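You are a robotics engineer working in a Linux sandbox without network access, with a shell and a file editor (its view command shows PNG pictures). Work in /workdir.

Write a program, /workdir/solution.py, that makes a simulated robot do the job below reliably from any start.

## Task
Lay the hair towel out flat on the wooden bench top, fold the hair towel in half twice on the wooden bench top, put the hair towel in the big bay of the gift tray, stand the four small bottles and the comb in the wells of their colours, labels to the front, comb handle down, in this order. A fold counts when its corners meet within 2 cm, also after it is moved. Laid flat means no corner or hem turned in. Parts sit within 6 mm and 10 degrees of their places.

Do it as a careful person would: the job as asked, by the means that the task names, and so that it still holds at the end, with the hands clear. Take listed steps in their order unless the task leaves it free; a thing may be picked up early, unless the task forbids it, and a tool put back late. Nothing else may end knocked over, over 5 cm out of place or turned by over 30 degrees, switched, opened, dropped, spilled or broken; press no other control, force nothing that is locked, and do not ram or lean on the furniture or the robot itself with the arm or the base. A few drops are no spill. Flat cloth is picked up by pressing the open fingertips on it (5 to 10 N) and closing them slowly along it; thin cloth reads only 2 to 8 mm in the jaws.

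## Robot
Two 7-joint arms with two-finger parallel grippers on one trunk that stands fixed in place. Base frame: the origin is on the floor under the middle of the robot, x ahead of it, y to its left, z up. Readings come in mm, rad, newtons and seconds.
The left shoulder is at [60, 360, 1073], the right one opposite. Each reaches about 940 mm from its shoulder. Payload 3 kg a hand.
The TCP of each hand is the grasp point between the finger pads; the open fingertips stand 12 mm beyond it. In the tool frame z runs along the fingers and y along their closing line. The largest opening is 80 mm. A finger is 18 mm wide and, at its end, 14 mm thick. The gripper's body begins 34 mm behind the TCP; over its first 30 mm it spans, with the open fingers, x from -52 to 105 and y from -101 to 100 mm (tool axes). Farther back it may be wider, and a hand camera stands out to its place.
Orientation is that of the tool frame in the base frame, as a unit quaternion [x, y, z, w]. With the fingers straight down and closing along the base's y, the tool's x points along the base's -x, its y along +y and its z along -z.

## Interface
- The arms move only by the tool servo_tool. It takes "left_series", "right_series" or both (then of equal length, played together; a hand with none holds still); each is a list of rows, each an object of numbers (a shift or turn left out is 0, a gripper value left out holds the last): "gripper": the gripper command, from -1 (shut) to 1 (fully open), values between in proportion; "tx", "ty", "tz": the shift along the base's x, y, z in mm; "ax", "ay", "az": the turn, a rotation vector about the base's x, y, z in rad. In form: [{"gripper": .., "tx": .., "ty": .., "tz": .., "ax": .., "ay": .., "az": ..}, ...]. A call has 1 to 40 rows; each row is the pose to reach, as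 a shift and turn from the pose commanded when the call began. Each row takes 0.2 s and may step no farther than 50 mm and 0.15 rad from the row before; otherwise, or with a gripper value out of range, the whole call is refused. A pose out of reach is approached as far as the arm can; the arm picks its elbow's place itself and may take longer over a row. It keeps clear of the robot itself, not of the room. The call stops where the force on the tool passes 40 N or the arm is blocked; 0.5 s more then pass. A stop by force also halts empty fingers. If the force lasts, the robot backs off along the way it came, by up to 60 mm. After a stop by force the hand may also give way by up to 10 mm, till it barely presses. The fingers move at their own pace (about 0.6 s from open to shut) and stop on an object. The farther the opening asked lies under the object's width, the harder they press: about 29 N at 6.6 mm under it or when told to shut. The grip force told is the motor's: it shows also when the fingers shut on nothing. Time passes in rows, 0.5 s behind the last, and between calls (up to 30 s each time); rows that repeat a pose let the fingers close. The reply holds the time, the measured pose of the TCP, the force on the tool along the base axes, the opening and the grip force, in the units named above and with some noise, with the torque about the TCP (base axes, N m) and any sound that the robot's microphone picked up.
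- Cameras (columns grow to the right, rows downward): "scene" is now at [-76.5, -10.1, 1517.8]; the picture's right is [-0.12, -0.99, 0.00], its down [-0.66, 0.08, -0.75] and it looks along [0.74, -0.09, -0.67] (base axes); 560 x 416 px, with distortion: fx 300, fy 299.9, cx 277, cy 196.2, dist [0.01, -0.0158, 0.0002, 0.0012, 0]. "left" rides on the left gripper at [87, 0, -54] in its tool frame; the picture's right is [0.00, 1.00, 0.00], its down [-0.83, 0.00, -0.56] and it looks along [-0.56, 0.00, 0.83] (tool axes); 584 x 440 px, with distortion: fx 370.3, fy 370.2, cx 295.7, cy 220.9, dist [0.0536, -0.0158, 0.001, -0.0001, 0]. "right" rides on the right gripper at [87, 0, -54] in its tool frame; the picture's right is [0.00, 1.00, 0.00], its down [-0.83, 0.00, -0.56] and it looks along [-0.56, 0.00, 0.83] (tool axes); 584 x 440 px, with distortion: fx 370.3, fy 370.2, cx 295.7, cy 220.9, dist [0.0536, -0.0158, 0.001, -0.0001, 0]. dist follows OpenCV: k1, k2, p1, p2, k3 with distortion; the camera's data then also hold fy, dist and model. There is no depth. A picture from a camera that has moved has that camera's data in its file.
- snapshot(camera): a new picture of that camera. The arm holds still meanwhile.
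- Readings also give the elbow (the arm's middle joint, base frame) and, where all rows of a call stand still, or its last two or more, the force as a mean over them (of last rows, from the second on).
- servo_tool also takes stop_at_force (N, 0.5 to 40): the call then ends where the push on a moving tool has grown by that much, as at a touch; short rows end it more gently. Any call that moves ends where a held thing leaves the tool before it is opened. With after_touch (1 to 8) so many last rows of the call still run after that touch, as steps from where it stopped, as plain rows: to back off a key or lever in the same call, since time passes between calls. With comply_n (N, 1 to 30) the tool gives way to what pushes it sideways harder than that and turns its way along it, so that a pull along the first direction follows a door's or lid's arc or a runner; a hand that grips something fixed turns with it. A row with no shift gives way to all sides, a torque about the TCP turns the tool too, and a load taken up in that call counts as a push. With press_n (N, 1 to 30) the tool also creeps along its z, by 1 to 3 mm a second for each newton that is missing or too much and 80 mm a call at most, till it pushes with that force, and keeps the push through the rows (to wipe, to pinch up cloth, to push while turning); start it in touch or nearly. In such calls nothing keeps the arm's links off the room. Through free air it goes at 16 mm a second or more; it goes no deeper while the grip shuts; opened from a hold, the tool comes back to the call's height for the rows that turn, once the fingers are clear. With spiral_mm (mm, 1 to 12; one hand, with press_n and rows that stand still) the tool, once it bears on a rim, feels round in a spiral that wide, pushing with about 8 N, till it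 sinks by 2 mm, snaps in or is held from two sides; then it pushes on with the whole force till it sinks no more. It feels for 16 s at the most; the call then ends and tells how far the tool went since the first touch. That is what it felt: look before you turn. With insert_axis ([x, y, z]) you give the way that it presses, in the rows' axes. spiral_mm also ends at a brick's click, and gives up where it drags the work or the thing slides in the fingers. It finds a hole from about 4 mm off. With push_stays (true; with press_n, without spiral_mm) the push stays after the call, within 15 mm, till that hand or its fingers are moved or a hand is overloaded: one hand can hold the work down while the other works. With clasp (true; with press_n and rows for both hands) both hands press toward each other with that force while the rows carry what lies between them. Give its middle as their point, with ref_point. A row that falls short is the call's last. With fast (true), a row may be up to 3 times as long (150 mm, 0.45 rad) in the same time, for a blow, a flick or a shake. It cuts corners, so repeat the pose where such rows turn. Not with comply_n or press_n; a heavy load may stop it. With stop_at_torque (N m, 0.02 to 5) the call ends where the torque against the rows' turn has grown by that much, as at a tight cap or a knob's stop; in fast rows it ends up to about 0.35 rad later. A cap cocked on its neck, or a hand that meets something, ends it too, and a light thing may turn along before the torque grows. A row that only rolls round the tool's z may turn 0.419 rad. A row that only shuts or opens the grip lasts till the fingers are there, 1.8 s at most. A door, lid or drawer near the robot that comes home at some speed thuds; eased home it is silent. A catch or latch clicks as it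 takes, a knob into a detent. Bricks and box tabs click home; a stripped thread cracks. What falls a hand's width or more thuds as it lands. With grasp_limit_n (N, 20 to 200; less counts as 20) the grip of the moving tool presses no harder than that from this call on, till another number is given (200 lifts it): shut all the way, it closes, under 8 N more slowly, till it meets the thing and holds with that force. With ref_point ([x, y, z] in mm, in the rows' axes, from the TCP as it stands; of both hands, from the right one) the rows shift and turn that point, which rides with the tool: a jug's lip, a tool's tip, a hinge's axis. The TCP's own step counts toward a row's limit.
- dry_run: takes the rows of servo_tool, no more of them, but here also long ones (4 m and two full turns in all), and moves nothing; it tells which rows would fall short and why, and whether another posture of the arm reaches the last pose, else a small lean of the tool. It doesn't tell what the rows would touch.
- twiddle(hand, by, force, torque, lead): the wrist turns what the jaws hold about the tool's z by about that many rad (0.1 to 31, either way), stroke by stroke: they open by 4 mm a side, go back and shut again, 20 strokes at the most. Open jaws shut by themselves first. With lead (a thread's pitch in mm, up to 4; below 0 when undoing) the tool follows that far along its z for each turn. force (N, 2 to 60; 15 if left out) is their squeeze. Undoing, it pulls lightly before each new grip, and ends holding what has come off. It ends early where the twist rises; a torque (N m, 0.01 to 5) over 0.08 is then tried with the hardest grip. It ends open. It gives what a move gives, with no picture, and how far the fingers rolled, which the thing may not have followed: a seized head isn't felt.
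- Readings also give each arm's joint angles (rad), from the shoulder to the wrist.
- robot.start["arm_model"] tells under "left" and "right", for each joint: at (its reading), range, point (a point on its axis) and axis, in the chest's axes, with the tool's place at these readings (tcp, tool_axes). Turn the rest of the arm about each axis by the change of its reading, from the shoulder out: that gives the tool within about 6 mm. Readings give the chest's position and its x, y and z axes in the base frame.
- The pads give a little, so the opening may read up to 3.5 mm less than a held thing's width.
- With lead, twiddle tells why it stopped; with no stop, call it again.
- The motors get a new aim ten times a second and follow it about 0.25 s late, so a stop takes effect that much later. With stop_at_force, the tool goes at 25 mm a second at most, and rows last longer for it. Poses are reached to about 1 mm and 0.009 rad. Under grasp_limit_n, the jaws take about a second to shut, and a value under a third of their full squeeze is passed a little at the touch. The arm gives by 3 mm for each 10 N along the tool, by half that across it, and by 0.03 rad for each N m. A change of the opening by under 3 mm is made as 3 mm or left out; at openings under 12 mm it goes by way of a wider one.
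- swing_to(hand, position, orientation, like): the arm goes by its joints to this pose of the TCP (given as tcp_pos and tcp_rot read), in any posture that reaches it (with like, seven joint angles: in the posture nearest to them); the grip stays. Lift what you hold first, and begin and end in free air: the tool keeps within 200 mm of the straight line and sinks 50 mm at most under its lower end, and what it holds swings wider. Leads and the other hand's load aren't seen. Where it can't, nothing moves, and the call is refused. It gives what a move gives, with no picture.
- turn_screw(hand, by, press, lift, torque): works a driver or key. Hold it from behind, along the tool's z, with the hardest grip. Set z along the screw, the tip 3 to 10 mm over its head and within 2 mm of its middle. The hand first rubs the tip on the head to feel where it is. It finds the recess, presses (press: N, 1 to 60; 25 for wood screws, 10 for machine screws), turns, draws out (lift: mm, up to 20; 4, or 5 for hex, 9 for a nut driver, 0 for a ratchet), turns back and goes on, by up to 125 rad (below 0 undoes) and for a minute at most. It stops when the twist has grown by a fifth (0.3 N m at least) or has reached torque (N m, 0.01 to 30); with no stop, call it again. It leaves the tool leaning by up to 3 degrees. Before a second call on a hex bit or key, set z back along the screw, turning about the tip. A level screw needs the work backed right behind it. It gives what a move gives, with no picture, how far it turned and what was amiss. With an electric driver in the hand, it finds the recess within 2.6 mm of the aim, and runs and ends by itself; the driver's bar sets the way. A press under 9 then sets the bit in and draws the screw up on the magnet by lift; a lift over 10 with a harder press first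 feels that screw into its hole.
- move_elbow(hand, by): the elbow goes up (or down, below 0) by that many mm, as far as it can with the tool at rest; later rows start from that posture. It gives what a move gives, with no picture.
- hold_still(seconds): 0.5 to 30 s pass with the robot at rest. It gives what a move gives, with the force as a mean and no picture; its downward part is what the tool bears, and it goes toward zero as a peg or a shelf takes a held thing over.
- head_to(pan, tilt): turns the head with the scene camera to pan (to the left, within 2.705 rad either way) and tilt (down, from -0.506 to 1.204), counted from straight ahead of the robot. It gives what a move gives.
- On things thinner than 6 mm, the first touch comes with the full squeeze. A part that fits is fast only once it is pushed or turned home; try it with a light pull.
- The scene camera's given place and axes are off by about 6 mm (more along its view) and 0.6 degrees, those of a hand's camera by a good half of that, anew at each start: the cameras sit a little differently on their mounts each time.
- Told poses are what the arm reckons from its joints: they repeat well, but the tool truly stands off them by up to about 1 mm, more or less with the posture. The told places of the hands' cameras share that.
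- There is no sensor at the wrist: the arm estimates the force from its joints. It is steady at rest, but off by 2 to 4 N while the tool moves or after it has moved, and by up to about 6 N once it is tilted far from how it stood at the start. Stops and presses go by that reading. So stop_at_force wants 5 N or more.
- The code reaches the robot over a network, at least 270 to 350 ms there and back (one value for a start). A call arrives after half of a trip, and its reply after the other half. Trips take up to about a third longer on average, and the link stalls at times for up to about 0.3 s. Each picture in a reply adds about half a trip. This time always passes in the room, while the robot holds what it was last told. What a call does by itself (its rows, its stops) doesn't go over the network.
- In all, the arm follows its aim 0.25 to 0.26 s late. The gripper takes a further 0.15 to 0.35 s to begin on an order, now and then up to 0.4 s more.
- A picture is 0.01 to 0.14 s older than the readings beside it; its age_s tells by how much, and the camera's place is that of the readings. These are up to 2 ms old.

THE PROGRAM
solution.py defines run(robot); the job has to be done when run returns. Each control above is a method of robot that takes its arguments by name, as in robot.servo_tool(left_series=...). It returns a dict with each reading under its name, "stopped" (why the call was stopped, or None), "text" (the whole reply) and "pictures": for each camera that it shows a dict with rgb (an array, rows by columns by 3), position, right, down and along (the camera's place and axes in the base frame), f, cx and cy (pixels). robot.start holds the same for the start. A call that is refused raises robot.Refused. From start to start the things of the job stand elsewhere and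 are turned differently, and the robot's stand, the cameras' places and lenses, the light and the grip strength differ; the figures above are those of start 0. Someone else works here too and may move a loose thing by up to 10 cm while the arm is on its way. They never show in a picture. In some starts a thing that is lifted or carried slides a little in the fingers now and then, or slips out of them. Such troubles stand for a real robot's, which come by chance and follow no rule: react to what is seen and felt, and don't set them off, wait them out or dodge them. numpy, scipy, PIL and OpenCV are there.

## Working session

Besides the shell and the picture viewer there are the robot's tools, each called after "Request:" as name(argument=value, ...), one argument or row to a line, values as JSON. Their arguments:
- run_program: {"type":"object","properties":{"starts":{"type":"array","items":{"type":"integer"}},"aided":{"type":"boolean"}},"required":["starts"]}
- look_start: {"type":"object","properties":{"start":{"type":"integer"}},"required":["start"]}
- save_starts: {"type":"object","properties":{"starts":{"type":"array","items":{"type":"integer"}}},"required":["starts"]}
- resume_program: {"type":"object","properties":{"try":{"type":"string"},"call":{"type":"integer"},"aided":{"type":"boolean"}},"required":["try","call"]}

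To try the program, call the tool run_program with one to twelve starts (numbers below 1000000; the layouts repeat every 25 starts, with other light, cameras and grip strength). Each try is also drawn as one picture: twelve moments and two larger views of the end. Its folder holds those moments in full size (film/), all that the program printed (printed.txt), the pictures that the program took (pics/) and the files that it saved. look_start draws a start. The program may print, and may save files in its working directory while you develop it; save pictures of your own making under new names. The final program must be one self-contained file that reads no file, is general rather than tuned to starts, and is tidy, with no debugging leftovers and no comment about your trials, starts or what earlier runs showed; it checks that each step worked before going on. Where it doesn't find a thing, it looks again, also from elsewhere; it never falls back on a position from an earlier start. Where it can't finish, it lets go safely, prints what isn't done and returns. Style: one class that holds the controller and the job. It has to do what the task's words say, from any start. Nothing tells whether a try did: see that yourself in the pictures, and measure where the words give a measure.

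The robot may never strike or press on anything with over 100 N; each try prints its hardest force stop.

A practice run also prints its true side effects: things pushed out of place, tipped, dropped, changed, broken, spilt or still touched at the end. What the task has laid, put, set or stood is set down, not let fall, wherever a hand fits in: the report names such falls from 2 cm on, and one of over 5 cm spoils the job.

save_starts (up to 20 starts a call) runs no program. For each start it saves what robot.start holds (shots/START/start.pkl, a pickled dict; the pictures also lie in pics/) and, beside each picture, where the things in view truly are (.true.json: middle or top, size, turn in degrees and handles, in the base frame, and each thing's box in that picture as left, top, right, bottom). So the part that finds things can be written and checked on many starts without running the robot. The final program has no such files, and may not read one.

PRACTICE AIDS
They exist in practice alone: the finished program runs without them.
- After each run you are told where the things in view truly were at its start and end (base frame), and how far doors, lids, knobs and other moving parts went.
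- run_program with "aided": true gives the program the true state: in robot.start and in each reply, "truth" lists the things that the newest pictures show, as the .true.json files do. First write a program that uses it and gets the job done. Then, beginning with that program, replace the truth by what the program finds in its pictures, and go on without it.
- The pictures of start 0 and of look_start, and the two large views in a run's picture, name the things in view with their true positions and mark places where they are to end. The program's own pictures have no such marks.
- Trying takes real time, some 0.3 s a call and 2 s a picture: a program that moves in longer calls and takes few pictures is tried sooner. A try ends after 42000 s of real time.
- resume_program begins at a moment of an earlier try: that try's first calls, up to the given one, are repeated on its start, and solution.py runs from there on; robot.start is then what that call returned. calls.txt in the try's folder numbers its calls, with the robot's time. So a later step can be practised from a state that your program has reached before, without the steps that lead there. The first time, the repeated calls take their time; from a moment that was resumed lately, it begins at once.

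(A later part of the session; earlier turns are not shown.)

```bash
cd /workdir && cat src/g_items.py
```

```text
    # ------------------------------------------------------------ finding the bottles and the comb

    def in_well(self, pose):
        offset = (pose.at - self.tray.at) @ self.tray.axes
        return upright(pose) and abs(offset[0] - WELL_X) < 12 and abs(offset[1]) < 100 and offset[2] < 18

    def as_shown(self, item, pose):
        return sunk(item) if self.in_well(pose) or (item is COMB and upright(pose)) else item

    def leanings(self, item, at):
        """The ways in which an item can stand, or lean on the rim, in a well."""
        axes = seats(item, self.tray)[0].axes
        leans = product((0, -7, 7, -13, 13), (0, -7, 7)) if item is COMB else [(0, 0)]
        return [nudged(Pose(at, axes @ turn((0, 0, 1), spin)), vec(-y / 5, x / 5, 0, x, y, 0))
                for x, y in leans for spin in ((0, 180) if item.squareness > 2 else (0,))]

    def overlook(self, y):
        """Two pictures of the part of the bench that lies y to the left of the tray, and its bounds."""
        middle = vec(self.front + 135, self.tray.at[1] + y, BENCH + 30)
        pictures = [self.look_at(middle, 480., 0., 15.), self.look_at(middle, 430., 70., 0.)]
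        return pictures, (self.front, middle[1] - 230), (self.front + 385, middle[1] + 165)

    def find_items(self, items, known):
        """The poses of the items that can be found; known ones are kept unless the pictures speak against them."""
        pictures, low, high = self.overlook(-270.)
        poses = {}
        for item in items:
            if item in known:
                pose, merit = best_fit(self.as_shown(item, known[item]), [known[item]], pictures, (1, 1, 0, 0, 0, 0))
                if not low[1] < known[item].at[1] < high[1] or (merit > FOUND and norm(pose.at - known[item].at) < 4):
                    poses[item] = known[item]
                    continue
#D                print('  not kept', item.name, _f(pose.at - known[item].at), _f(merit))
            pose, merit = search_item(item, pictures, low, high)
#D            print('  search', item.name, _f(pose.at), _f(pose.axes[:, 2]), _f(heading(pose.axes[:, 0])), _f(merit))
            if merit < FOUND or not upright(pose):
                pose = (merit > FOUND / 2 and self.inspect(item, pose)) or self.hunt(item)
            if pose:
                poses[item] = pose
        return poses

    def hunt(self, item):
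        """Looks all over the bench and the tray for an item that is not where it was thought to be."""
        for y in (-270., 60., 390., -560.):
            pictures, low, high = self.overlook(y)
            at_home = self.leanings(item, seats(item, self.tray)[0].at)
            fits = [search_item(item, pictures, low, high, (10, 28, 46)),
                    best_fit(sunk(item), at_home, pictures, (2, 2, 0, 2, 2, 0))]
            for pose, merit in sorted(fits, key=lambda fit: -fit[1]):
#D                print('  hunt', item.name, _f(pose.at), _f(pose.axes[:, 2]), _f(merit))
                if merit > FOUND / 2 and (pose := self.inspect(item, pose)):
                    return pose
        return None

    def close_views(self, pose, yaws):
        target = placed(pose, vec(0, 0, 50))
        target[2] = max(target[2], BENCH + 60)
        nearest_first = sorted(yaws, key=lambda yaw: abs(yaw - self.yaw('right')))
        return [self.look_at(target, 260., yaw, -5.) for yaw in nearest_first]

    def inspect(self, item, pose):
        """An item's pose from close views, a round bottle's x out of its print; None if it is not there."""
        in_well, shown, flat = self.in_well(pose), self.as_shown(item, pose), item.squareness > 2
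        pictures = self.close_views(pose, (-10., 75.) if shown is item else (-30., 45.))
        lean = 3. * (shown is not item or not upright(pose))
        guesses = self.leanings(item, pose.at) if in_well else lookalikes(item, pose)
        lift = 4. * (item is not COMB or shown is item)
        spin = 8. * flat * (item is not COMB or upright(pose))      # a lying comb is too thin to show its roll
        pose, merit = best_fit(shown, guesses, pictures, (4, 4, lift, lean, lean, spin))
        floor = min(BENCH + vec(*([BAY[2]] if in_well else [0, BOARD])), key=lambda z: abs(z - pose.at[2]))
        if upright(pose) and abs(floor - pose.at[2]) < 4.5:
            grounded = pose._replace(at=vec(*pose.at[:2], floor))
            pose, merit = best_fit(shown, [grounded], pictures, (4, 4, 0, lean, lean, 5 * flat))
        if upright(pose) and item.label:
            # Glossy flanks mirror the bench and look too thin, so the turn is taken from the rims alone.
            pose = fit_item(shown, pose, pictures, (1, 1, 1, 0, 0, 6), flanks=False)[0]
#D        sure = angle = 0.
        if merit > FOUND and not flat:
            angle, sure = print_angle(item, pose, pictures)
            if abs(angle) > 5 if in_well else sure < 8:
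#D                print('  more views', _f(angle), _f(sure))
                more = self.close_views(pose, (-60., 10.) if in_well else (-60., 130.))
                angle, sure = print_angle(item, pose, pictures + more)
            if sure > 6 or not in_well:
                pose = nudged(pose, vec(0, 0, 0, 0, 0, angle))
#D        print('  inspect', item.name, _f(pose.at), _f(pose.axes[:, 2] * 57.3), _f(heading(pose.axes[:, 0])), _f(merit), _f(sure), _f(angle), self.tr(item))
        if in_well:
            tray, _, support = fit_tray(self.tray, pictures, reaches=(8., 4.))
            if support < TRAY_SUPPORT or norm(seats(item, tray)[0].at - seats(item, self.tray)[0].at) > 2.5:
                self.measure_tray()
        return pose if merit > FOUND else None

    def seated(self, item, pose):
        return any(norm(placed(pose, vec(0, 0, 55)) - placed(seat, vec(0, 0, 55))) < 5.5
                   and np.degrees(Rotation.from_matrix(seat.axes.T @ pose.axes).magnitude()) < 8
                   for seat in seats(item, self.tray))

    # ------------------------------------------------------------ moving them

    @staticmethod
    def holding(pose, grip, rise=0., gap=None):
        """The right hand's aim for a grip on an item in a pose."""
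        return Aim(placed(pose, grip.at) + (0, 0, rise), *yaw_and_tilt('right', pose.axes @ grip.axes), gap)

    def held_pose(self, grip):
        axes = self.axes('right') @ grip.axes.T
        return Pose(self.tcp('right') - axes @ grip.at, axes)

    def grip_on(self, pose):
        return Pose((self.tcp('right') - pose.at) @ pose.axes, pose.axes.T @ self.axes('right'))

    def here(self):
        return Aim(self.tcp('right'), self.yaw('right'), self.tilt('right'))

    def rise(self):
        """Lifts the right hand over all the things, as straight up as its reach allows."""
        self.go({'right': way_down(self.here(), CLEAR + 50)[-2::-1]}, step=30.)

    def pick_up(self, transfer, pose):
        """Grips an item as planned; returns the grip that the hand truly has on it."""
        item, grip, gap = transfer.item, transfer.grip, transfer.width + 14
        aim, body = self.holding(pose, grip), hull(item, pose)
        tips = lowest(aim.at[None], tool_axes(aim.yaw, aim.tilt)[None], FINGER, gap / 2)[0]
        self.go({'right': way_down(self.holding(pose, grip, body[:, 2].max() + 10 - tips, gap), CLEAR + 50)}, rest=1)
        picture = self.picture('right')
        level = np.r_[np.abs(pose.axes[2]) < 0.7, 0, 0, 0]
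        seen, merit = best_fit(self.as_shown(item, pose), [pose], [picture], 1.5 * level)
#D        print('  hover', item.name, _f(seen.at - pose.at), _f(merit), _f(in_view(picture, project(picture, body)).mean()), self.tr(item))
        visible = in_view(picture, project(picture, body)).mean() > 0.4
        gone = visible and merit < FOUND / (1 + 2 * len(self.failed[item]))
        if gone or (merit > FOUND and norm(seen.at - pose.at) > 4.5):
            raise Setback(f'the {item.name} is not where it was')
        stopped = self.move({'right': aim}, step=20., rest=2, stop_at_force=10.)
        if norm(self.tcp('right') - aim.at) > 7:
            raise Setback(stopped or f'the hand does not get to the {item.name}')
        reached = self.grip_on(pose)
        self.call('servo_tool', right_series=[{'gripper': -1.}] * 2, grasp_limit_n=40. if item is COMB else 25.)
#D        print('  shut', _f(self.gap('right')), _f(transfer.width), _f(self.state['right_grip_force']), _f(reached.at - grip.at))
        if not -min(4.5, transfer.width / 4) < self.gap('right') - transfer.width < 3:
            self.release(transfer.width)
            raise Setback(f'the fingers missed the {item.name}')
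        # The pads bring the item to the middle between them, and square to them.
        closing = grip.axes[:, 1]
        twist = np.degrees(Rotation.from_matrix(reached.axes @ grip.axes.T).as_rotvec() @ closing)
        return Pose(reached.at + closing * (closing @ (grip.at - reached.at)), turn(closing, twist) @ grip.axes)

    def release(self, width=0.):
        self.call('servo_tool', right_series=[{'gripper': (max(width, self.gap('right')) + 13) / 40. - 1}] * 3)

    def still_holds(self):
        """Whether the right hand grips something, once its fingers have come to rest."""
        self.call('hold_still', seconds=1.)
        return self.state['right_grip_force'] > 5 and self.gap('right') > 2

    def check_grip(self, item, grip, picture):
        """The grip as a picture shows it, for the item may have slid down between the pads, and the merit of that."""
        pose = self.held_pose(grip)
        seen, merit = best_fit(item, [pose], [picture], (1, 1, 0, 0.3, 0.3, 0))
        slid, rival = best_fit(item, [pose._replace(at=pose.at - (0, 0, drop)) for drop in range(5, 40, 5)],
                               [picture], (0.7, 0.7, 1.5, 0.5, 0.5, 0))
#D        print('  held', item.name, _f(seen.at - pose.at), _f((seen.axes[:, 2] - pose.axes[:, 2]) * 57.3), _f(merit), 'slid', _f(slid.at - pose.at),
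#D              _f((slid.axes[:, 2] - pose.axes[:, 2]) * 57.3), _f(rival), _f(pose.at), _f(self.gap('right')), self.tr(item))
        if rival > max(1.3 * merit, FOUND):
            return self.grip_on(slid), rival
        return self.grip_on(seen) if merit > FOUND else grip, merit

    def lower(self, aim):
        """Lowers the hand gently to an aim, or until what it holds rests on something."""
        stopped = self.move({'right': aim}, step=2.5, stop_at_force=6.)
        if self.gap('right') < 2:
            raise Setback(stopped or 'the fingers are empty')

    def insert(self, item, grip, seat):
        """Brings the held item over its well, as the hand's camera sees the two, and stands it in there."""
        believed = self.holding(seat, grip).at
        for share in (0.5, 1., 0.):
            self.move({'right': self.holding(seat, grip, 36.)}, step=5., rest=2, stop_at_force=8.)
            picture = self.picture('right')
            grip, _ = self.check_grip(item, grip, picture)
            tray, _, support = fit_tray(self.tray, [picture], reaches=(8., 4.))
            if support > TRAY_SUPPORT / 2:
                seat = min(seats(item, tray), key=lambda other: norm(other.axes - seat.axes))
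#D            print('  tray', _f(seat.at), _f(support))
            # One picture is about as good as what was known before: a small difference is split, then either is tried.
            aim = self.holding(seat, grip)
            difference = (believed - aim.at) * (1, 1, 0)
            if norm(difference) < 7:
                aim = aim._replace(at=aim.at + share * difference)
            self.lower([aim._replace(at=aim.at + (0, 0, rise)) for rise in (32, 31, 30, -1)])
#D            print('  down', _f(self.held_pose(grip).at - seat.at), _f(self.state['right_ft_force']))
            if self.held_pose(grip).at[2] < seat.at[2] + 12:
                return
        raise Setback(f'the {item.name} does not go in')

    def obstacles(self, item, loose):
        """Points on top of the tray and all over the other items."""
        lid = at_height(np.mgrid[-1:1:20j, -1:1:14j].reshape(2, -1).T * TRAY[:2] / 2, TRAY[2])
        return np.vstack([placed(self.tray, lid)] + [hull(other, loose.get(other) or seats(other, self.tray)[0])
                                                     for other in {*loose, *self.settled} - {item}])

    def way_to(self, item, grip, goal, obstacles):
        """The aims that take the held item to over a pose."""
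        load = hull(item, Pose(-grip.at @ grip.axes, grip.axes.T))
        start, end = self.here(), self.holding(goal, grip, 48.)
        ground = BENCH + BOARD + HOLDER * (item is COMB)
        way = low_way(start, end, load, self.gap('right'), obstacles, ground, self.front)
        return way_down(start, way[0].at[2])[-3::-2] + way[1:-1] + way_down(end, way[-1].at[2])[::2]

    def transfer(self, transfer, pose, obstacles):
        """Takes an item from where it is to the goal; if that fails, it is put back."""
        item, goal = transfer.item, transfer.goal
        grip = self.pick_up(transfer, pose)
        try:
            way = self.way_to(item, grip, goal, obstacles)
            clear = 1 + next((k for k in range(2, len(way) - 3) if norm((way[k].at - way[0].at)[:2]) > 70), 2)
            # An item that hangs lower than thought would drag its holder along, or knock what it passes.
            for part in (way[:2], way[2:clear]):
                self.go({'right': part}, step=35., rest=1)
                seen, merit = self.check_grip(item, grip, self.picture('right'))
                failures = len(self.failed[item])
                if (norm(seen.at - grip.at) > 9 and failures < 4) or (merit < FOUND / 2 and failures < 2):
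                    grip = seen
                    raise Setback(f'the {item.name} has slid in the fingers')
            self.go({'right': way[clear:]}, step=35.)
            if self.in_well(goal):
                self.insert(item, grip, goal)
            else:
                self.lower(self.holding(goal, grip, -1.))
            self.release()
        except Setback:
            if self.still_holds():
                if norm((self.held_pose(grip).at - pose.at)[:2]) > 10:
                    self.go({'right': self.way_to(item, grip, pose, obstacles)}, step=35.)
                self.lower(self.holding(pose, grip, -1.))
                self.release()
            raise

    def next_transfer(self, loose):
        """The best move, for an item that has just been looked at closely; grips that failed count against it."""
        inspected = set()
        while choice := plan_transfers(loose, self.settled, self.tray):
            item = choice[0].item
            if item in inspected:
                return min(choice, key=lambda transfer: transfer.cost + 8 * sum(
                    norm(transfer.grip.axes - grip.axes) < 0.5 for grip in self.failed[item]) ** 2)
            inspected.add(item)
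            self.note(loose, item, self.inspect(item, loose[item]) or self.hunt(item))
        return None

    def note(self, loose, item, pose):
        """Takes note of where an item has been seen, if it has."""
        loose.pop(item, None)
        self.settled.discard(item)
        if pose and self.seated(item, pose):
            self.settled.add(item)
        elif pose:
            loose[item] = pose

    def stand_items(self):
        """Stands every item in its well, and looks at them all again, for one move may disturb the work of another."""
        loose, idle = {}, 0
        for _ in range(26):
            transfer = None
            try:
                self.untwist('right')
                if len(self.settled) == len(ITEMS):
                    for item in sorted(ITEMS, key=lambda item: item.well.y):
                        self.note(loose, item, self.inspect(item, seats(item, self.tray)[0]))
                if len(self.settled) == len(ITEMS) or idle == 3:
                    return
                if any(self.failed.values()):
                    self.measure_tray()
                loose = self.find_items([item for item in ITEMS if item not in self.settled], loose)
                transfer = self.next_transfer(loose)
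                if transfer is None:
                    idle += 1
                    continue
                item = transfer.item
#D                print('PLAN', item.name, _f(transfer.cost), _f(transfer.width), _f(transfer.grip.at), _f(self.holding(loose[item], transfer.grip)), _f(self.holding(transfer.goal, transfer.grip)))
                self.transfer(transfer, loose[item], self.obstacles(item, loose))
                self.failed[item].clear()
                self.rise()
                self.note(loose, item, self.inspect(item, transfer.goal))
            except Setback as setback:
                print(f'Standing the things in their wells: {setback}.')
                if transfer:
                    self.failed[transfer.item].append(transfer.grip)
                self.withdraw()
```

```bash
cd /workdir && cat src/b_z_plan.py
```

```text
# ---------------------------------------------------------------- planning the right hand's grips

def hull(item, pose):
    """Points all over an item."""
    return placed(pose, np.vstack([
        at_height(dashes(oval(band.depth, band.width, item.squareness) + (0, band.offset), 8.)[:, 0], height)
        for band in item.bands for height in np.linspace(band.low, band.high, int((band.high - band.low) / 14) + 2)]))


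def seats(item, tray):
    """The poses in which an item stands rightly in its well."""
    yaws = (90., -90.) if item is COMB else (180.,) if item.label else (180., 0.)
    return [nudged(tray, vec(WELL_X, item.well.y, BAY[2], 0, 0, yaw)) for yaw in yaws]


def clearance(at, axes, points, gap=None):
    """For each tool pose, the distance of the nearest point from the palm or, given their gap, the fingers too."""
    local = (points - at[:, None]) @ axes
    local[..., 1] = np.abs(local[..., 1])
    parts = [(local, box) for box in PALM]
    if gap is not None:
        parts += [(local - np.reshape(gap, (-1, 1, 1)) * (0, 0.5, 0), box) for box in FINGER]
    squares = [(np.maximum(np.maximum(low - p, p - high), 0) ** 2).sum(-1).min(1) for p, (low, high) in parts]
    return np.sqrt(np.min(squares, 0))


def lowest(at, axes, boxes, spread=0.):
    """For each tool pose, the height of the lowest corner of boxes that are set `spread` farther out."""
    up = axes[:, 2, None]
    ends = np.minimum(boxes[:, 0] * up, boxes[:, 1] * up)
    sideways = np.abs(up[..., 1]) * (boxes[:, 1, 1] + np.reshape(spread, (-1, 1)))
    return at[:, 2] + (ends[..., 0] + ends[..., 2] - sideways).min(1)


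def grips(item, pose):
    """The ways to hold an item that rests in a pose, in its own frame, with what speaks against each."""
    lying = not upright(pose)
    found = []
    for rank, hold in enumerate(item.holds + (45,) * lying):
        bands = [band for band in item.bands if band.low < hold < band.high]
        thickest = max(bands, key=lambda band: band.depth)
        sides = [band.offset + side * band.width / 2 for band in bands for side in (-1, 1)]
        for side in range(0, 360, 15 if item.squareness == 2 else 90):
            edgewise = item.squareness > 2 and side % 180 != 0
            for pitch in np.r_[-52.5:53:7.5, (-90., -60., 60., 90.) * lying]:
                found.append((vec(0, (max(sides) + min(sides)) / 2 if edgewise else thickest.offset, hold),
                              turn((0, 0, 1), side - 90) @ turn((0, 1, 0), pitch) @ FINGERS_DOWN,
                              np.ptp(sides) if edgewise else thickest.depth,
                              3 * rank ** 2 + edgewise * (30 if item is COMB else 5) + abs(pitch) / 6))
    at, axes, width, cost = map(np.array, zip(*found))
    if lying:
        # The fingertips stay just above the ground; for the thin comb they go right down to it.
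        ground = hull(item, pose)[:, 2].min() + 2 * (item is not COMB)
        buried = ground - lowest(placed(pose, at), pose.axes @ axes, FINGER, width / 2 + 7)
        at = at + np.maximum(buried, 0)[:, None] * pose.axes[2]
        slope = np.abs(axes[:, :, 1] @ pose.axes[2])
        cost = np.where(slope < 0.5, cost + np.maximum(buried, 0) + 40 * slope, np.inf)
    usable = (clearance(at, axes, hull(item, standing((0, 0, 0), 0))) > 3) & np.isfinite(cost)
    return Grips(at[usable], axes[usable], width[usable], cost[usable])


def strain(ways, pose, floor):
    """How awkward each grip on an item in a pose is for the arm; infinite where it is not to be done."""
    at, axes = placed(pose, ways.at), pose.axes @ ways.axes
    yaw, tilt = yaw_and_tilt('right', axes)
    lean = np.linalg.norm(tilt, axis=1)
    outward = (pose.at - SHOULDER['right'])[:2]
    twist = np.abs(yaw - heading(outward) - 45) + lean / 3
    reach = np.maximum(stretch('right', at, axes), stretch('right', at + (0, 0, 35), axes))
    cramped = np.maximum(tilt @ unit(outward) - 25, 0) * (norm(outward) < 620)
    cost = (np.maximum(twist - 120, 0) / 4 + np.maximum(reach - 0.96, 0) * 400 + cramped / 2
            + np.maximum(lean / 12, lean - 50))
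    fine = (lean < 62) & (twist < 152) & (yaw > -115) & (reach < 0.992) & (lowest(at, axes, PALM) > floor)
    return np.where(fine, cost, np.inf)


def crowding(ways, pose, points):
    """How much points are in the way of each grip on an item in a pose."""
    points = points[np.linalg.norm(points - pose.at, axis=1) < 300]
    if not len(points):
        return np.zeros(len(ways.at))
    room = clearance(placed(pose, ways.at), pose.axes @ ways.axes, points, ways.width + 14)
    return np.where(room > 2, np.maximum(12 - room, 0) ** 2 / 4, np.inf)


def stopovers(item, pose, tray, points):
    """Poses on the free bench left of the tray in which an item may be put down to be gripped anew."""
    spot = max((placed(tray, vec(x, 215, 0)) for x in (-40, -110, 30)),
               key=lambda at: min(90., np.linalg.norm(points - at, axis=1).min()))
    stood = [] if item is COMB else [standing(spot, yaw) for yaw in range(60, 241, 30)]
    if upright(pose):
        return stood
    spin = heading(pose.axes[2])
    spin = 90 * round(spin / 90) if item.squareness > 2 else spin
    level = turn((0, 1, 0), 90) @ turn((0, 0, 1), 180 - spin)
    height = -hull(item, Pose(np.zeros(3), level))[:, 2].min()
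    return stood + [Pose(spot + vec(*(-45 * direction(angle)), height), turn((0, 0, 1), angle) @ level)
                    for angle in (150, 180)]


def plan_transfers(loose, settled, tray):
    """The moves to choose from for the item that had best go next, best first.

    loose gives the poses of the items that are yet to go to their wells; the settled ones are there.
    Where no grip serves both places, the item makes a stop on the way.
    """
    if not loose:
        return []
    now = {item: hull(item, pose) for item, pose in loose.items()}
    then = {item: hull(item, seats(item, tray)[0]) for item in loose}
    fixed = np.vstack([placed(tray, tray_edges()[::2, 0])] + [hull(item, seats(item, tray)[0]) for item in settled])

    def pricing(item, ways, poses, floor, others):
        """A function that tells the cost of each grip in each pose, given which other items are near."""
        alone = np.array([strain(ways, pose, floor) + crowding(ways, pose, fixed) for pose in poses])
        beside = {other: np.array([crowding(ways, pose, points) for pose in poses])
                  for other, points in others.items() if other is not item}
        return lambda near: alone + sum(cost for other, cost in beside.items() if other in near)

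    def choices(item):
        ways, anew = grips(item, loose[item]), grips(item, seats(item, tray)[0])
        stops = stopovers(item, loose[item], tray, np.vstack(list(now.values())))
        picking = pricing(item, ways, [loose[item]], now[item][:, 2].min() + 8, now)
        placing, replacing = (pricing(item, each, seats(item, tray), BENCH + 48, then) for each in (ways, anew))
        stopping = [(strain(ways, stop, BENCH + 10) + STOP_COST,
                     strain(anew, stop, BENCH + 10) if upright(stop) else 99.) for stop in stops]

        @lru_cache(None)
        def costs(done):
            onward = anew.cost + replacing(done).min(0)
            return (ways.cost + picking(set(loose) - done)
                    + np.vstack([placing(done)] + [down + (up + onward).min() for down, up in stopping]))
        return ways, seats(item, tray) + stops, costs

    options = {item: choices(item) for item in loose}

    def total(order):
        least = [options[item][2](frozenset(order[:k])).min(initial=np.inf) for k, item in enumerate(order)]
        return sum(min(cost, 2000. - k) for k, cost in enumerate(least)) + 1000 * (COMB in order[:-1])

    order = min(permutations(loose), key=total)
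    item = next((item for item in order if np.isfinite(options[item][2](frozenset())).any()), order[0])
    ways, goals, costs = options[item]
    table = costs(frozenset())
    ranked = zip(*np.unravel_index(np.argsort(table, axis=None)[:80], table.shape))
    return [Transfer(table[k, i], item, Pose(ways.at[i], ways.axes[i]), ways.width[i], goals[k])
            for k, i in ranked if np.isfinite(table[k, i])]


def drawn_in(aim):
    """An aim of the right hand, brought as much nearer to the shoulder as the reach needs."""
    places = aim.at + np.arange(0, 150, 5)[:, None] * vec(*unit((SHOULDER['right'] - aim.at)[:2]), 0)
    reached = stretch('right', places, tool_axes(aim.yaw, aim.tilt)) < 0.985
    return aim._replace(at=places[np.argmax(reached) if reached.any() else -1])


def way_down(aim, height):
    """Aims that lead from a height down to an aim: straight down where the reach allows, else from the front."""
    heights = np.linspace(max(height, aim.at[2]), aim.at[2], 5)[:-1]
    return [drawn_in(aim._replace(at=vec(*aim.at[:2], z))) for z in heights] + [aim]


def low_way(start, end, load, gap, obstacles, ground, front):
    """Aims that lead from above one aim to above another, as low as the obstacles allow and off the bench's front edge.

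    The load is given by points in the tool frame, the obstacles by points in space; elsewhere it clears the ground.
    """
    def cells(points):
        return tuple(np.clip((points[:, :2] - (300, -1200)) / 4, 0, (199, 499)).astype(int).T)

    tops = np.full((200, 500), ground)
    np.maximum.at(tops, cells(obstacles), obstacles[:, 2])
    tops = maximum_filter(tops, 9) + 12
    half = np.vstack([list(product(*(np.linspace(low, high, int((high - low) / 20) + 2) for low, high in box.T)))
                      for box in (*PALM, *(FINGER + (0, gap / 2, 0)))])
    body = np.vstack([load, half, half * (1, -1, 1)])

    def lifted(aim):
        for _ in range(2):
            points = aim.at + body @ tool_axes(aim.yaw, aim.tilt).T
            aim = drawn_in(aim._replace(at=aim.at + (0, 0, max(0., (tops[cells(points)] - points[:, 2]).max()))))
        return aim

    def way_by(corner):
        corners = np.array([start.at, corner, end.at])
        run = np.r_[0, np.cumsum(np.linalg.norm(np.diff(corners, axis=0), axis=1))] + (0, 0.1, 0.2)
        count = int(max(run[-1] / 28, np.hypot(end.yaw - start.yaw, norm(end.tilt - start.tilt)) / 6.5)) + 2
        way = [lifted(Aim(vec(*(np.interp(part * run[-1], run, values) for values in corners.T[:2]), BENCH),
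                          start.yaw + part * (end.yaw - start.yaw), start.tilt + part * (end.tilt - start.tilt)))
               for part in np.linspace(0, 1, count)]
        heights = maximum_filter1d([aim.at[2] for aim in way], 3)
        heights = np.minimum(np.maximum.accumulate(heights), np.maximum.accumulate(heights[::-1])[::-1])
        way = [drawn_in(aim._replace(at=vec(*aim.at[:2], z))) for aim, z in zip(way, heights)]
        return way, run[-1] * np.mean([(aim.at[2] - BENCH) * (1 + 7 * np.exp((front - aim.at[0]) / 80)) for aim in way])

    corners = [(start.at + end.at) / 2] + [start.at + vec(*(110 * direction(angle)), 0) for angle in (-40, 0, 40)]
    return min(map(way_by, corners), key=lambda found: found[1])[0]
```

```bash
cd /workdir && cat src/a_head.py | sed -n 1,175p
```

```text
"""Fold a hair towel into a gift tray and stand four bottles and a comb in the tray's wells.

Lengths are in mm and angles in degrees, in the robot's base frame. A tool orientation is a
yaw about the vertical and a tilt: the horizontal direction in which the fingers lean, scaled
by the angle of the lean.
"""
from collections import namedtuple
from functools import lru_cache
from itertools import combinations, permutations, product

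import cv2
import numpy as np
from scipy.ndimage import (black_tophat, gaussian_filter, gaussian_filter1d, map_coordinates, maximum_filter,
                           maximum_filter1d)
from scipy.optimize import least_squares
from scipy.spatial.transform import Rotation

# Robot
HANDS = ('left', 'right')
SIDE = {'left': 1, 'right': -1}
SHOULDER = {'left': np.array([60., 360., 1073.]), 'right': np.array([60., -360., 1073.])}
MID_YAW = {'left': -60., 'right': 60.}      # middle of the wrist's range of turn
FINGERS_DOWN = np.diag([-1., 1., -1.])
CAMERA_AT = np.array([87., 0., -54.])       # hand camera in the tool frame
CAMERA_ALONG = np.array([-0.5615, 0., 0.8275])
UPRIGHT = np.zeros(2)
# Boxes round one half (y > 0) of the gripper, in the tool frame; a finger's y counts from its pad.
FINGER = np.array([[(-9, 0, -8), (9, 14, 12)], [(-11, 0, -34), (11, 26, -8)]], float)
PALM = np.array([[(-25, 0, -100), (25, 101, -34)], [(-52, 0, -100), (0, 23, -34)], [(66, 0, -75), (105, 18, -41)],
                 [(0, 0, -100), (90, 12, -58)], [(-55, 0, -260), (55, 95, -100)]], float)

# Bench and towel
BENCH = 780.                                # height of the top
WOOD = (0.04, -0.15)                        # its colour, as colours() gives it in neutral light
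LONG, SHORT = 418., 290.
INSET = 35.                                 # a corner is pinched this far from its tip
HEM_INSET = 30.                             # a hem is pinched this far from its ends
STAGGER = 9.                                # the first fold is set off by this; the second takes it up
OVERHANG = 28.                              # of the folded towel over the bench's edge, to be gripped there
# Letting go of a folded edge, row by row: the gap, how far the hand has gone on, and how far up.
HEM_RELEASE = [(gap, gap / 2 - 2, 0) for gap in (16, 16, 24, 32, 40, 48, 56, 60, 60, 60, 60)] + [(60, 28, 30)]
END_RELEASE = [(16, 4, 0)] * 4 + [(80, on, 0) for on in (16, 28, 36, 36, 36, 36)] + [(80, 36, 30)]

Aim = namedtuple('Aim', 'at yaw tilt gap', defaults=(None, None, None))
Corner = namedtuple('Corner', 'tip into angle flaw')
Box = namedtuple('Box', 'middle along length width')
Pinch = namedtuple('Pinch', 'aim cloth drift')
Pose = namedtuple('Pose', 'at axes')
Band = namedtuple('Band', 'low high depth width colour offset', defaults=(0.,))
Well = namedtuple('Well', 'y depth width squareness colour')
Item = namedtuple('Item', 'name squareness bands label holds well shown', defaults=((-1, 999),))
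Grips = namedtuple('Grips', 'at axes width cost')
Transfer = namedtuple('Transfer', 'cost item grip width goal')

# The tray's frame: origin on the bench under its middle, x towards the wells.
TRAY = np.array([335., 210., 36.])
BAY = np.array([-37.5, 0., 4.])               # middle of the floor of the big bay
WELL_X, WELL_RIM = 128.8, 28.
BOARD, HOLDER = 8., 26.                     # heights of the board and of the holder on it in which the comb is kept

# An item's frame: origin in the middle of its foot, z along it, x out of its label or flat side.
SHAMPOO = Item('shampoo', 2.65, (Band(0, 88.3, 23, 37, 'green'), Band(88.3, 105, 22.6, 36.6, 'tan')), 'tan',
               (78, 86, 96), Well(75.9, 28, 42, 2.8, 'green'))
CONDITIONER = Item('conditioner', 2.65, (Band(0, 88.3, 23, 37, 'orange'), Band(88.3, 105, 22.6, 36.6, 'teal')), 'teal',
                   (78, 86, 96), Well(26.9, 28, 42, 2.8, 'orange'))
OIL = Item('hair oil', 2., (Band(0, 27, 28, 28, 'glass'), Band(27, 53, 28, 28, 'white'),
                            Band(53, 62, 28, 28, 'amber'), Band(68, 83, 18, 18, 'black')), None,
           (55, 79), Well(-17.1, 32.5, 32.5, 2., 'glass'))
SERUM = Item('serum', 2., (Band(0, 27.5, 20, 20, 'purple'), Band(27.5, 52.5, 20, 20, 'white'),
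                           Band(52.5, 73.5, 20, 20, 'purple'), Band(73.5, 91, 18, 18, 'black')), None,
             (64, 85), Well(-51.9, 24, 24, 2., 'purple'))
COMB = Item('comb', 12., (Band(0, 51, 6, 18, 'teal'), Band(55, 133, 3.2, 16.6, 'teal', 7.3),
                          Band(51, 135, 6, 8, 'teal', -5)), None,
            (112, 124), Well(-86.1, 22, 9.5, 12., 'teal'))
ITEMS = (SERUM, OIL, SHAMPOO, CONDITIONER, COMB)
CLEAR = 925.                                # nothing that the job handles stands taller than this
FOUND = 0.2                                 # a fit of less merit is doubtful
SURE = 0.4                                  # a fit of this merit needs no rival
TRAY_SUPPORT = 0.42                         # the least share of the tray's edges that a fit must find
STOP_COST = 35.                             # of putting an item down on the way, in degrees of awkwardness
PRINT_SPAN = 104.                           # the round labels bear their print twice, each this wide

# Ranges of the three values of colours(), the brightness counted from that of the wood.
PALETTE = {'green': ((-9, -0.3), (-9, -0.35), (-9, 9)), 'orange': ((0.42, 9), (-9, -0.3), (-9, 9)),
           'teal': ((-9, -0.36), (-0.08, 9), (-9, 9)), 'purple': ((-0.06, 0.13), (0.16, 9), (-1.3, 9)),
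           'white': ((-0.04, 0.04), (-0.06, 0.1), (-0.5, 9)), 'black': ((-0.1, 0.1), (-0.15, 0.15), (-9, -1.35)),
           'amber': ((0.17, 0.42), (-1.2, -0.42), (-1.5, -0.4)), 'glass': ((0.05, 0.42), (-1.2, -0.2), (-1.5, -0.4)),
           'tan': ((0.09, 0.16), (-0.5, -0.26), (-1., 9)), 'card': ((0.15, 0.3), (-0.6, -0.22), (-9, 9)),
           'wood': ((0., 0.08), (-0.2, -0.1), (-0.7, 9))}


# ---------------------------------------------------------------- geometry

def vec(*values):
    return np.array(values, float)


def norm(v):
    return float(np.linalg.norm(v))


def unit(v):
    return np.asarray(v, float) / norm(v)


def heading(v):
    return float(np.degrees(np.arctan2(v[1], v[0])))


def direction(angle):
    return vec(np.cos(np.radians(angle)), np.sin(np.radians(angle)))


def right_of(v):
    return vec(v[1], -v[0])


def wrap(angle, middle=0., period=360.):
    return (angle - middle + period / 2) % period - period / 2 + middle


def cross(a, b):
    return a[..., 0] * b[..., 1] - a[..., 1] * b[..., 0]


def turn(axis, angle):
    return Rotation.from_rotvec(unit(axis) * np.radians(angle)).as_matrix()


def tool_axes(yaw, tilt):
    lean = Rotation.from_rotvec(np.radians([tilt[1], -tilt[0], 0.])).as_matrix()
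    return lean @ turn((0, 0, 1), yaw) @ FINGERS_DOWN


def yaw_and_tilt(hand, axes):
    """The inverse of tool_axes, for one orientation or a stack of them."""
    fingers = axes[..., 2]
    level = np.maximum(np.linalg.norm(fingers[..., :2], axis=-1, keepdims=True), 1e-9)
    yaw = np.degrees(np.arctan2(-axes[..., 1, 0] - axes[..., 0, 1], axes[..., 1, 1] - axes[..., 0, 0]))
    return wrap(yaw, MID_YAW[hand]), fingers[..., :2] / level * np.degrees(np.arctan2(level, -fingers[..., 2:]))


def stretch(hand, at, axes):
    """How far the wrist behind a tool pose is from the shoulder, as a share of the arm's length."""
    wrist = at - 207. * axes[..., 2] - SHOULDER[hand]
    depth = (wrist * axes[..., 2]).sum(-1)
    return np.hypot(np.sqrt((wrist ** 2).sum(-1) - depth ** 2) - 88., depth) / 719.


def in_reach(hand, at, axes):
    return stretch(hand, at, axes) < 0.974


def least_tilt(hand, at, yaw, along=None, most=45):
    """The smallest lean (away from the shoulder, or along a line) that reaches; None if none does."""
    outward = unit((at - SHOULDER[hand])[:2])
    if along is not None:
        outward = along * np.sign(along @ outward)
    for angle in range(most + 1):
        if in_reach(hand, at, tool_axes(yaw, angle * outward)):
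            return angle * outward
    return None


# ---------------------------------------------------------------- pictures

def project(picture, points):
    """Pixel coordinates of points in space."""
    axes = np.array([picture['right'], picture['down'], picture['along']])
    local = (np.asarray(points, float) - picture['position']) @ axes.T
    depth = np.maximum(local[..., 2], 1e-3)
    x, y = local[..., 0] / depth, local[..., 1] / depth
    k1, k2, p1, p2, k3 = picture['dist']
    r2 = np.minimum(x * x + y * y, 2.5)
    radial = 1 + r2 * (k1 + r2 * (k2 + r2 * k3))
```

```bash
cd /workdir && cat src/c_ctrl.py src/h_job.py; cat dev/lib.py; cat dev/mk.sh
```

```text
class Setback(Exception):
    """A step did not go as planned; the caller looks again and starts it anew."""


class GiftPacker:
    """Drives the two arms and does the job."""

    def __init__(self, robot):
        self.robot = robot
        self.state = dict(robot.start)
        self.mount = {hand: np.zeros(6) for hand in HANDS}
        self.cast = {}
        self.cloth = {}         # hand -> direction of the cloth that it holds, counted from its yaw
        self.tray = None
        self.front = None       # x of the bench's front edge
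        self.settled = set()    # the items that stand rightly in their wells
        self.failed = {item: [] for item in ITEMS}      # the grips with which an item did not get there

    # ------------------------------------------------------------ controller

    def call(self, control, **arguments):
        """Uses a control of the robot and keeps its readings."""
        try:
            reply = getattr(self.robot, control)(**arguments)
        except self.robot.Refused as refusal:
            raise Setback(f'{control} was refused: {refusal}')
        self.state.update(reply)
        return reply

    def tcp(self, hand):
        return np.array(self.state[f'{hand}_tcp_pos'], float)

    def axes(self, hand):
        return Rotation.from_quat(self.state[f'{hand}_tcp_rot']).as_matrix()

    def yaw(self, hand):
        return yaw_and_tilt(hand, self.axes(hand))[0]

    def tilt(self, hand):
        return yaw_and_tilt(hand, self.axes(hand))[1]

    def gap(self, hand):
        return self.state[f'{hand}_width']

    def move(self, ways, step=45., swing=8., rest=0, **options):
        """Takes each hand of `ways` through its aims, together, by `step` mm and `swing` degrees a row.

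        An aim without yaw or gap keeps it; one without tilt leans only as far as the reach needs.
        Returns why the motion was cut short, or None.
        """
        ways = {hand: [way] if isinstance(way, Aim) else way for hand, way in ways.items()}
        last = {hand: np.r_[self.tcp(hand), self.yaw(hand), self.tilt(hand)] for hand in ways}
        rows = []
        for aims in zip(*ways.values()):
            goals, count = {}, 1
            for hand, aim in zip(ways, aims):
                yaw = last[hand][3] if aim.yaw is None else aim.yaw
                tilt = least_tilt(hand, aim.at, yaw) if aim.tilt is None else aim.tilt
                if tilt is None:
                    raise Setback(f'the {hand} hand cannot reach {np.round(aim.at)}')
                goals[hand] = np.r_[aim.at, yaw, tilt]
                change = goals[hand] - last[hand]
                turning = np.hypot(change[3], norm(change[4:])) * (1 + norm(tilt) / 200)
                count = max(count, int(np.ceil(max(norm(change[:3]) / step, turning / swing))))
            for k in range(1, count + 1):
                rows.append({hand: (last[hand] + (goals[hand] - last[hand]) * k / count, aim.gap)
                             for hand, aim in zip(ways, aims)})
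            last = goals
        return self.play(rows + rows[-1:] * rest, **options)

    def play(self, rows, **options):
        """Sends rows of absolute poses, in as many calls as they need."""
        base = {hand: (self.tcp(hand), self.axes(hand)) for hand in rows[0]}
        while rows:
            series = {hand: [] for hand in base}
            for row in rows[:40]:
                poses = {hand: (pose[:3], tool_axes(pose[3], pose[4:])) for hand, (pose, _) in row.items()}
                turns = {hand: Rotation.from_matrix(poses[hand][1] @ base[hand][1].T).as_rotvec() for hand in row}
                if max(map(norm, turns.values())) > 2.8:
                    break
                for hand, (_, gap) in row.items():
                    values = np.r_[poses[hand][0] - base[hand][0], turns[hand]]
                    entry = dict(zip(('tx', 'ty', 'tz', 'ax', 'ay', 'az'), values.tolist()))
                    series[hand].append(entry if gap is None else {**entry, 'gripper': gap / 40. - 1})
                reached, rows = poses, rows[1:]
            base = reached
            reply = self.call('servo_tool', **{f'{hand}_series': part for hand, part in series.items()}, **options)
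            if reply['stopped']:
                return reply['stopped']
        short = [hand for hand in base if norm(self.tcp(hand) - base[hand][0]) > 15]
        return f'the {short[0]} hand fell short of {np.round(base[short[0]][0])}' if short else None

    def go(self, ways, **options):
        """Like move, where nothing should get in the way."""
        stopped = self.move(ways, **options)
        if stopped:
            raise Setback(stopped)

    def shifted(self, hand, shift, gap=None):
        return Aim(self.tcp(hand) + shift, None, None if shift[2] > 20 else self.tilt(hand), gap)

    def picture(self, camera):
        picture = self.call('snapshot', camera=camera)['pictures'][camera]
        picture = {key: np.asarray(value) for key, value in picture.items()}
        picture['cast'] = self.cast.get(camera, (0., 0.))
        return remounted(picture, self.mount[camera]) if camera in HANDS else picture

    @staticmethod
    def viewpoint(target, distance, yaw, dip=0.):
        """The aim from which the hand camera looks at a target; a dip of 34 looks straight down."""
        tilt = -dip * direction(yaw)
        axes = tool_axes(yaw, tilt)
        return Aim(target - axes @ (CAMERA_ALONG * distance + CAMERA_AT), yaw, tilt, 80.)

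    @staticmethod
    def parking(hand):
        return Aim(vec(400., SIDE[hand] * 520., 1120.), 0., UPRIGHT, 80.)

    def park(self, *hands):
        """Takes hands, opened, to their sides, out of the way and of the view."""
        for hand in hands:
            self.untwist(hand)
        hands = [hand for hand in hands if norm(self.tcp(hand) - self.parking(hand).at) > 10]
        if hands:
            self.go({hand: [Aim(vec(*self.tcp(hand)[:2], max(self.tcp(hand)[2], 1000.)), gap=80.), self.parking(hand)]
                     for hand in hands})

    def untwist(self, hand):
        """Undoes a twist of the upper arm, which would bring the shoulder's first joint to its end."""
        if abs(self.state[f'{hand}_joint angles'][2]) > 1.:
            # Here the upper arm stands upright, so it can be turned about itself while the hand stays still.
            outward = SIDE[hand] * 20.
            self.go({hand: [self.shifted(hand, vec(0, 0, max(0., 1000. - self.tcp(hand)[2]))),
                            Aim(vec(*(SHOULDER[hand][:2] + 558 * direction(outward)), 1120.), outward, UPRIGHT)]})
            self.call('swing_to', hand=hand, position=self.state[f'{hand}_tcp_pos'],
                      orientation=self.state[f'{hand}_tcp_rot'],
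                      like=[float(np.radians(outward)), 0., 0., 1.95, 0., 1.2, 0.])

    def calibrate(self, hand):
        """Finds how the hand camera sits and tints, with its fingers and the bare wood in view."""
        beside = vec(self.tray.at[0], self.lane, BENCH)
        for x, y, z in ((-105, 130, 180), (-55, 180, 150), (-145, 100, 150)):
            self.go({hand: Aim(beside + (x, y if hand == 'right' else 560 - y, z), 0., None, 80.)}, rest=1)
            picture = self.picture(hand)
            error = mount_error(picture, self.tcp(hand), self.axes(hand), self.gap(hand))
            if error is not None:
                self.mount[hand] = error
                self.cast[hand] = colour_cast(picture, beside + (-165, 35, 0), beside + (195, 560, 0))
                return
        print(f'The {hand} camera could not be checked against its fingers; using it as told.')

    def look_at(self, target, distance, yaw, dip):
        """A picture of a target by the right hand, which leans, turns and stays back as far as its reach needs."""
        outward = (target - SHOULDER['right'])[:2]
        choices = product(range(0, 500, 40), np.linspace(yaw, heading(outward), 5), np.arange(dip, -21., -5.))
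        aims = (self.viewpoint(target - vec(*(back * unit(outward)), 0), distance, *view) for back, *view in choices)
        aim = next((aim for aim in aims if in_reach('right', aim.at, tool_axes(aim.yaw, aim.tilt))), None)
        if aim is None:
            raise Setback(f'the hand camera cannot be brought to see {np.round(target)}')
        self.go({'right': aim}, rest=2)
        return self.picture('right')

    # ------------------------------------------------------------ the tray and the bench

    def glance_at_tray(self):
        """Finds the tray roughly, with the head camera."""
        self.park(*HANDS)
        for pan in (-0.25, 0.1, -0.6):
            self.call('head_to', pan=pan, tilt=0.75)
            picture = self.picture('scene')
            tray, score = search_tray({**picture, 'cast': colour_cast(picture, (540, -700), (900, 500))})
            if score > 0.45:
                self.tray = tray
                return
        raise Setback('the tray is not to be seen')

    def measure_tray(self):
        """Finds the tray exactly, and with it how the right hand's camera sits."""
        for _ in range(3):
            pictures = [self.look_at(placed(self.tray, vec(25, 0, 20)), 430., 0., 10.)]
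            rough, score = search_tray(pictures[0])
            if score > 0.45:
                pictures += [self.look_at(placed(rough, vec(x, 0, 22)), *view)
                             for x, view in ((55, (330., 90., 0.)), (95, (300., -50., 0.)), (120, (230., 0., 10.)))]
                tray, error, support = fit_tray(rough, pictures, vec(1, 1.2, 2, 0.4, 0.4, 0.3), (14., 7., 3.))
#D                print('  traysupport', _f(support))
                if support > TRAY_SUPPORT:
                    self.tray, self.mount['right'] = tray, self.mount['right'] + error
                    return
            self.glance_at_tray()
        raise Setback('the tray cannot be made out')

    def measure_bench(self):
        """Finds the bench's front edge, with the right hand's camera above it."""
        for x, y in ((-175, 160), (-220, 300), (-175, -420)):
            target = vec(self.tray.at[0] + x, self.lane + y, BENCH)
            front, support = front_edge(self.look_at(target, 380., 90., 5.), target[1] - 140, target[1] + 140)
#D            print('  front', _f(front), _f(support))
            if support > 0.3:
                self.front = front
                return
        raise Setback("the bench's edge is not to be seen")

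    @property
    def lane(self):
        """y where the free part of the bench begins, left of the tray."""
        return max(placed(self.tray, TRAY / 2 * (end, 1, 0))[1] for end in (-1, 1))

    def spot(self, x, y, z=0.):
        """A place over the free part of the bench, counted from that part's near right corner."""
        return vec(self.front + x, self.lane + y, BENCH + z)

    # ------------------------------------------------------------ the whole job

    def withdraw(self):
        """Lifts the right hand off the things, after lowering whatever it still holds until that rests."""
        if self.still_holds():
            drop = self.tcp('right')[2] - BENCH - 15
            self.move({'right': self.shifted('right', vec(0, 0, -drop))}, step=5., stop_at_force=6.)
            self.release()
        self.move({'right': way_down(self.here(), CLEAR + 50)[-2::-1]}, step=30.)

    def prepare(self):
        """Finds the tray and the bench's edge, and how the hands' cameras sit."""
        self.glance_at_tray()
        self.calibrate('right')
        self.measure_tray()
        self.measure_bench()
        self.park('right')
        self.calibrate('left')

    def run(self):
        """Does the job, and tells what is left undone."""
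        packed = False
        try:
            self.prepare()
            self.pack_towel()
            packed = True
            self.stand_items()
        except Setback as setback:
            print(f'Giving up: {setback}.')
        try:
            if self.cloth:
                self.put_down()
            else:
                self.withdraw()
            self.park(*HANDS)
        except Setback as setback:
            print(f'Clearing the hands: {setback}.')
        undone = ['the towel is not folded and in the bay'] * (not packed)
        undone += [f'the {item.name} is not in its well' for item in ITEMS if item not in self.settled]
        print(f"Not done: {', '.join(undone)}." if undone else 'Done.')
import glob,json,sys,pickle
sys.path.insert(0,'/workdir/dev')
for _f in sorted(glob.glob('/workdir/src/[a-y]_*.py'))[:0]: pass
exec(''.join(open(f).read() for f in sorted(glob.glob('/workdir/src/[a-y]_*.py'))))
from cam import load,ortho
from mont import mont
np.set_printoptions(precision=1,suppress=True,linewidth=200)
import os
def picof(d,n):
    calls=[l.split() for l in open(d+'/calls.txt') if l[0].isdigit()]
    snaps=[int(c[0]) for c in calls if 'snapshot' in c]
    files=sorted((f for f in glob.glob(d+'/pics/*.png') if not os.path.basename(f).startswith('000')),key=lambda f:int(os.path.basename(f).split('_')[0]))
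    return files[snaps.index(n)-len(snaps)]
cd /workdir; cat src/[a-y]_*.py dev/hook.py "$@" | sed 's/^#D//' > solution.py; python3 -m py_compile solution.py
```

```bash
cd /workdir && for s in 639 641; do echo == $s; ls runs/052_start$s; grep -n -A40 DROPPED runs/052_start$s/log.txt | cut -c1-220 | head -60; done
```

```text
== 639
calls.txt
film
film.png
log.txt
pics
printed.txt
solution.py
states.pkl
59:DROPPED at [754.9, -463.3, 940.4]
60-#142 t284 transfer  -> !! dropped for practice | w 80.0 0.0 | 
61-Standing the things in their wells: dropped for practice.
62-  traysupport 0.64
63-#152 t305 measure_tray [] -> None | w 80.0 79.6 | 
64-  not kept comb [0.1, 1.3, 0.0] 0.00
65-  search comb [690.8, -491.7, 781.2] [1.0, 0.2, 0.0] -86.98 0.63
66-  inspect comb [690.8, -491.4, 783.9] [56.7, 8.5, 0.3] -171.10 0.69 0.00 0.00 | T [757.0, -482.0] z780.0 y-81.0 t90
67-  traysupport 0.64
68-#168 t340 measure_tray [] -> None | w 80.0 79.6 | 
69-  traysupport 0.66
70-#180 t366 measure_tray [] -> None | w 80.0 79.6 | 
71-END 184 ['comb'] | T [757.0, -482.0] z780.0 y-81.0 t90
== 641
calls.txt
film
film.png
log.txt
pics
printed.txt
solution.py
states.pkl
76:DROPPED at [716.9, -475.4, 937.8]
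77-#182 t372 transfer  -> !! dropped for practice | w 80.0 0.0 | 
78-Standing the things in their wells: dropped for practice.
79-  traysupport 0.62
80-#192 t394 measure_tray [] -> None | w 80.0 80.0 | 
81-  not kept comb [-0.5, 3.1, -0.0] 0.00
82-  search comb [842.8, -470.3, 782.3] [-1.0, 0.2, 0.0] 86.23 0.47
83-  inspect comb [712.1, -452.1, 781.5] [56.6, -9.0, 1.9] -10.34 0.41 0.00 0.00 | T [778.0, -462.0] z780.0 y83.0 t90
84-  traysupport 0.62
85-#208 t430 measure_tray [] -> None | w 80.0 80.0 | 
86-  traysupport 0.62
87-#220 t456 measure_tray [] -> None | w 80.0 80.0 | 
88-END 224 ['comb'] | T [778.0, -462.0] z780.0 y83.0 t90
```

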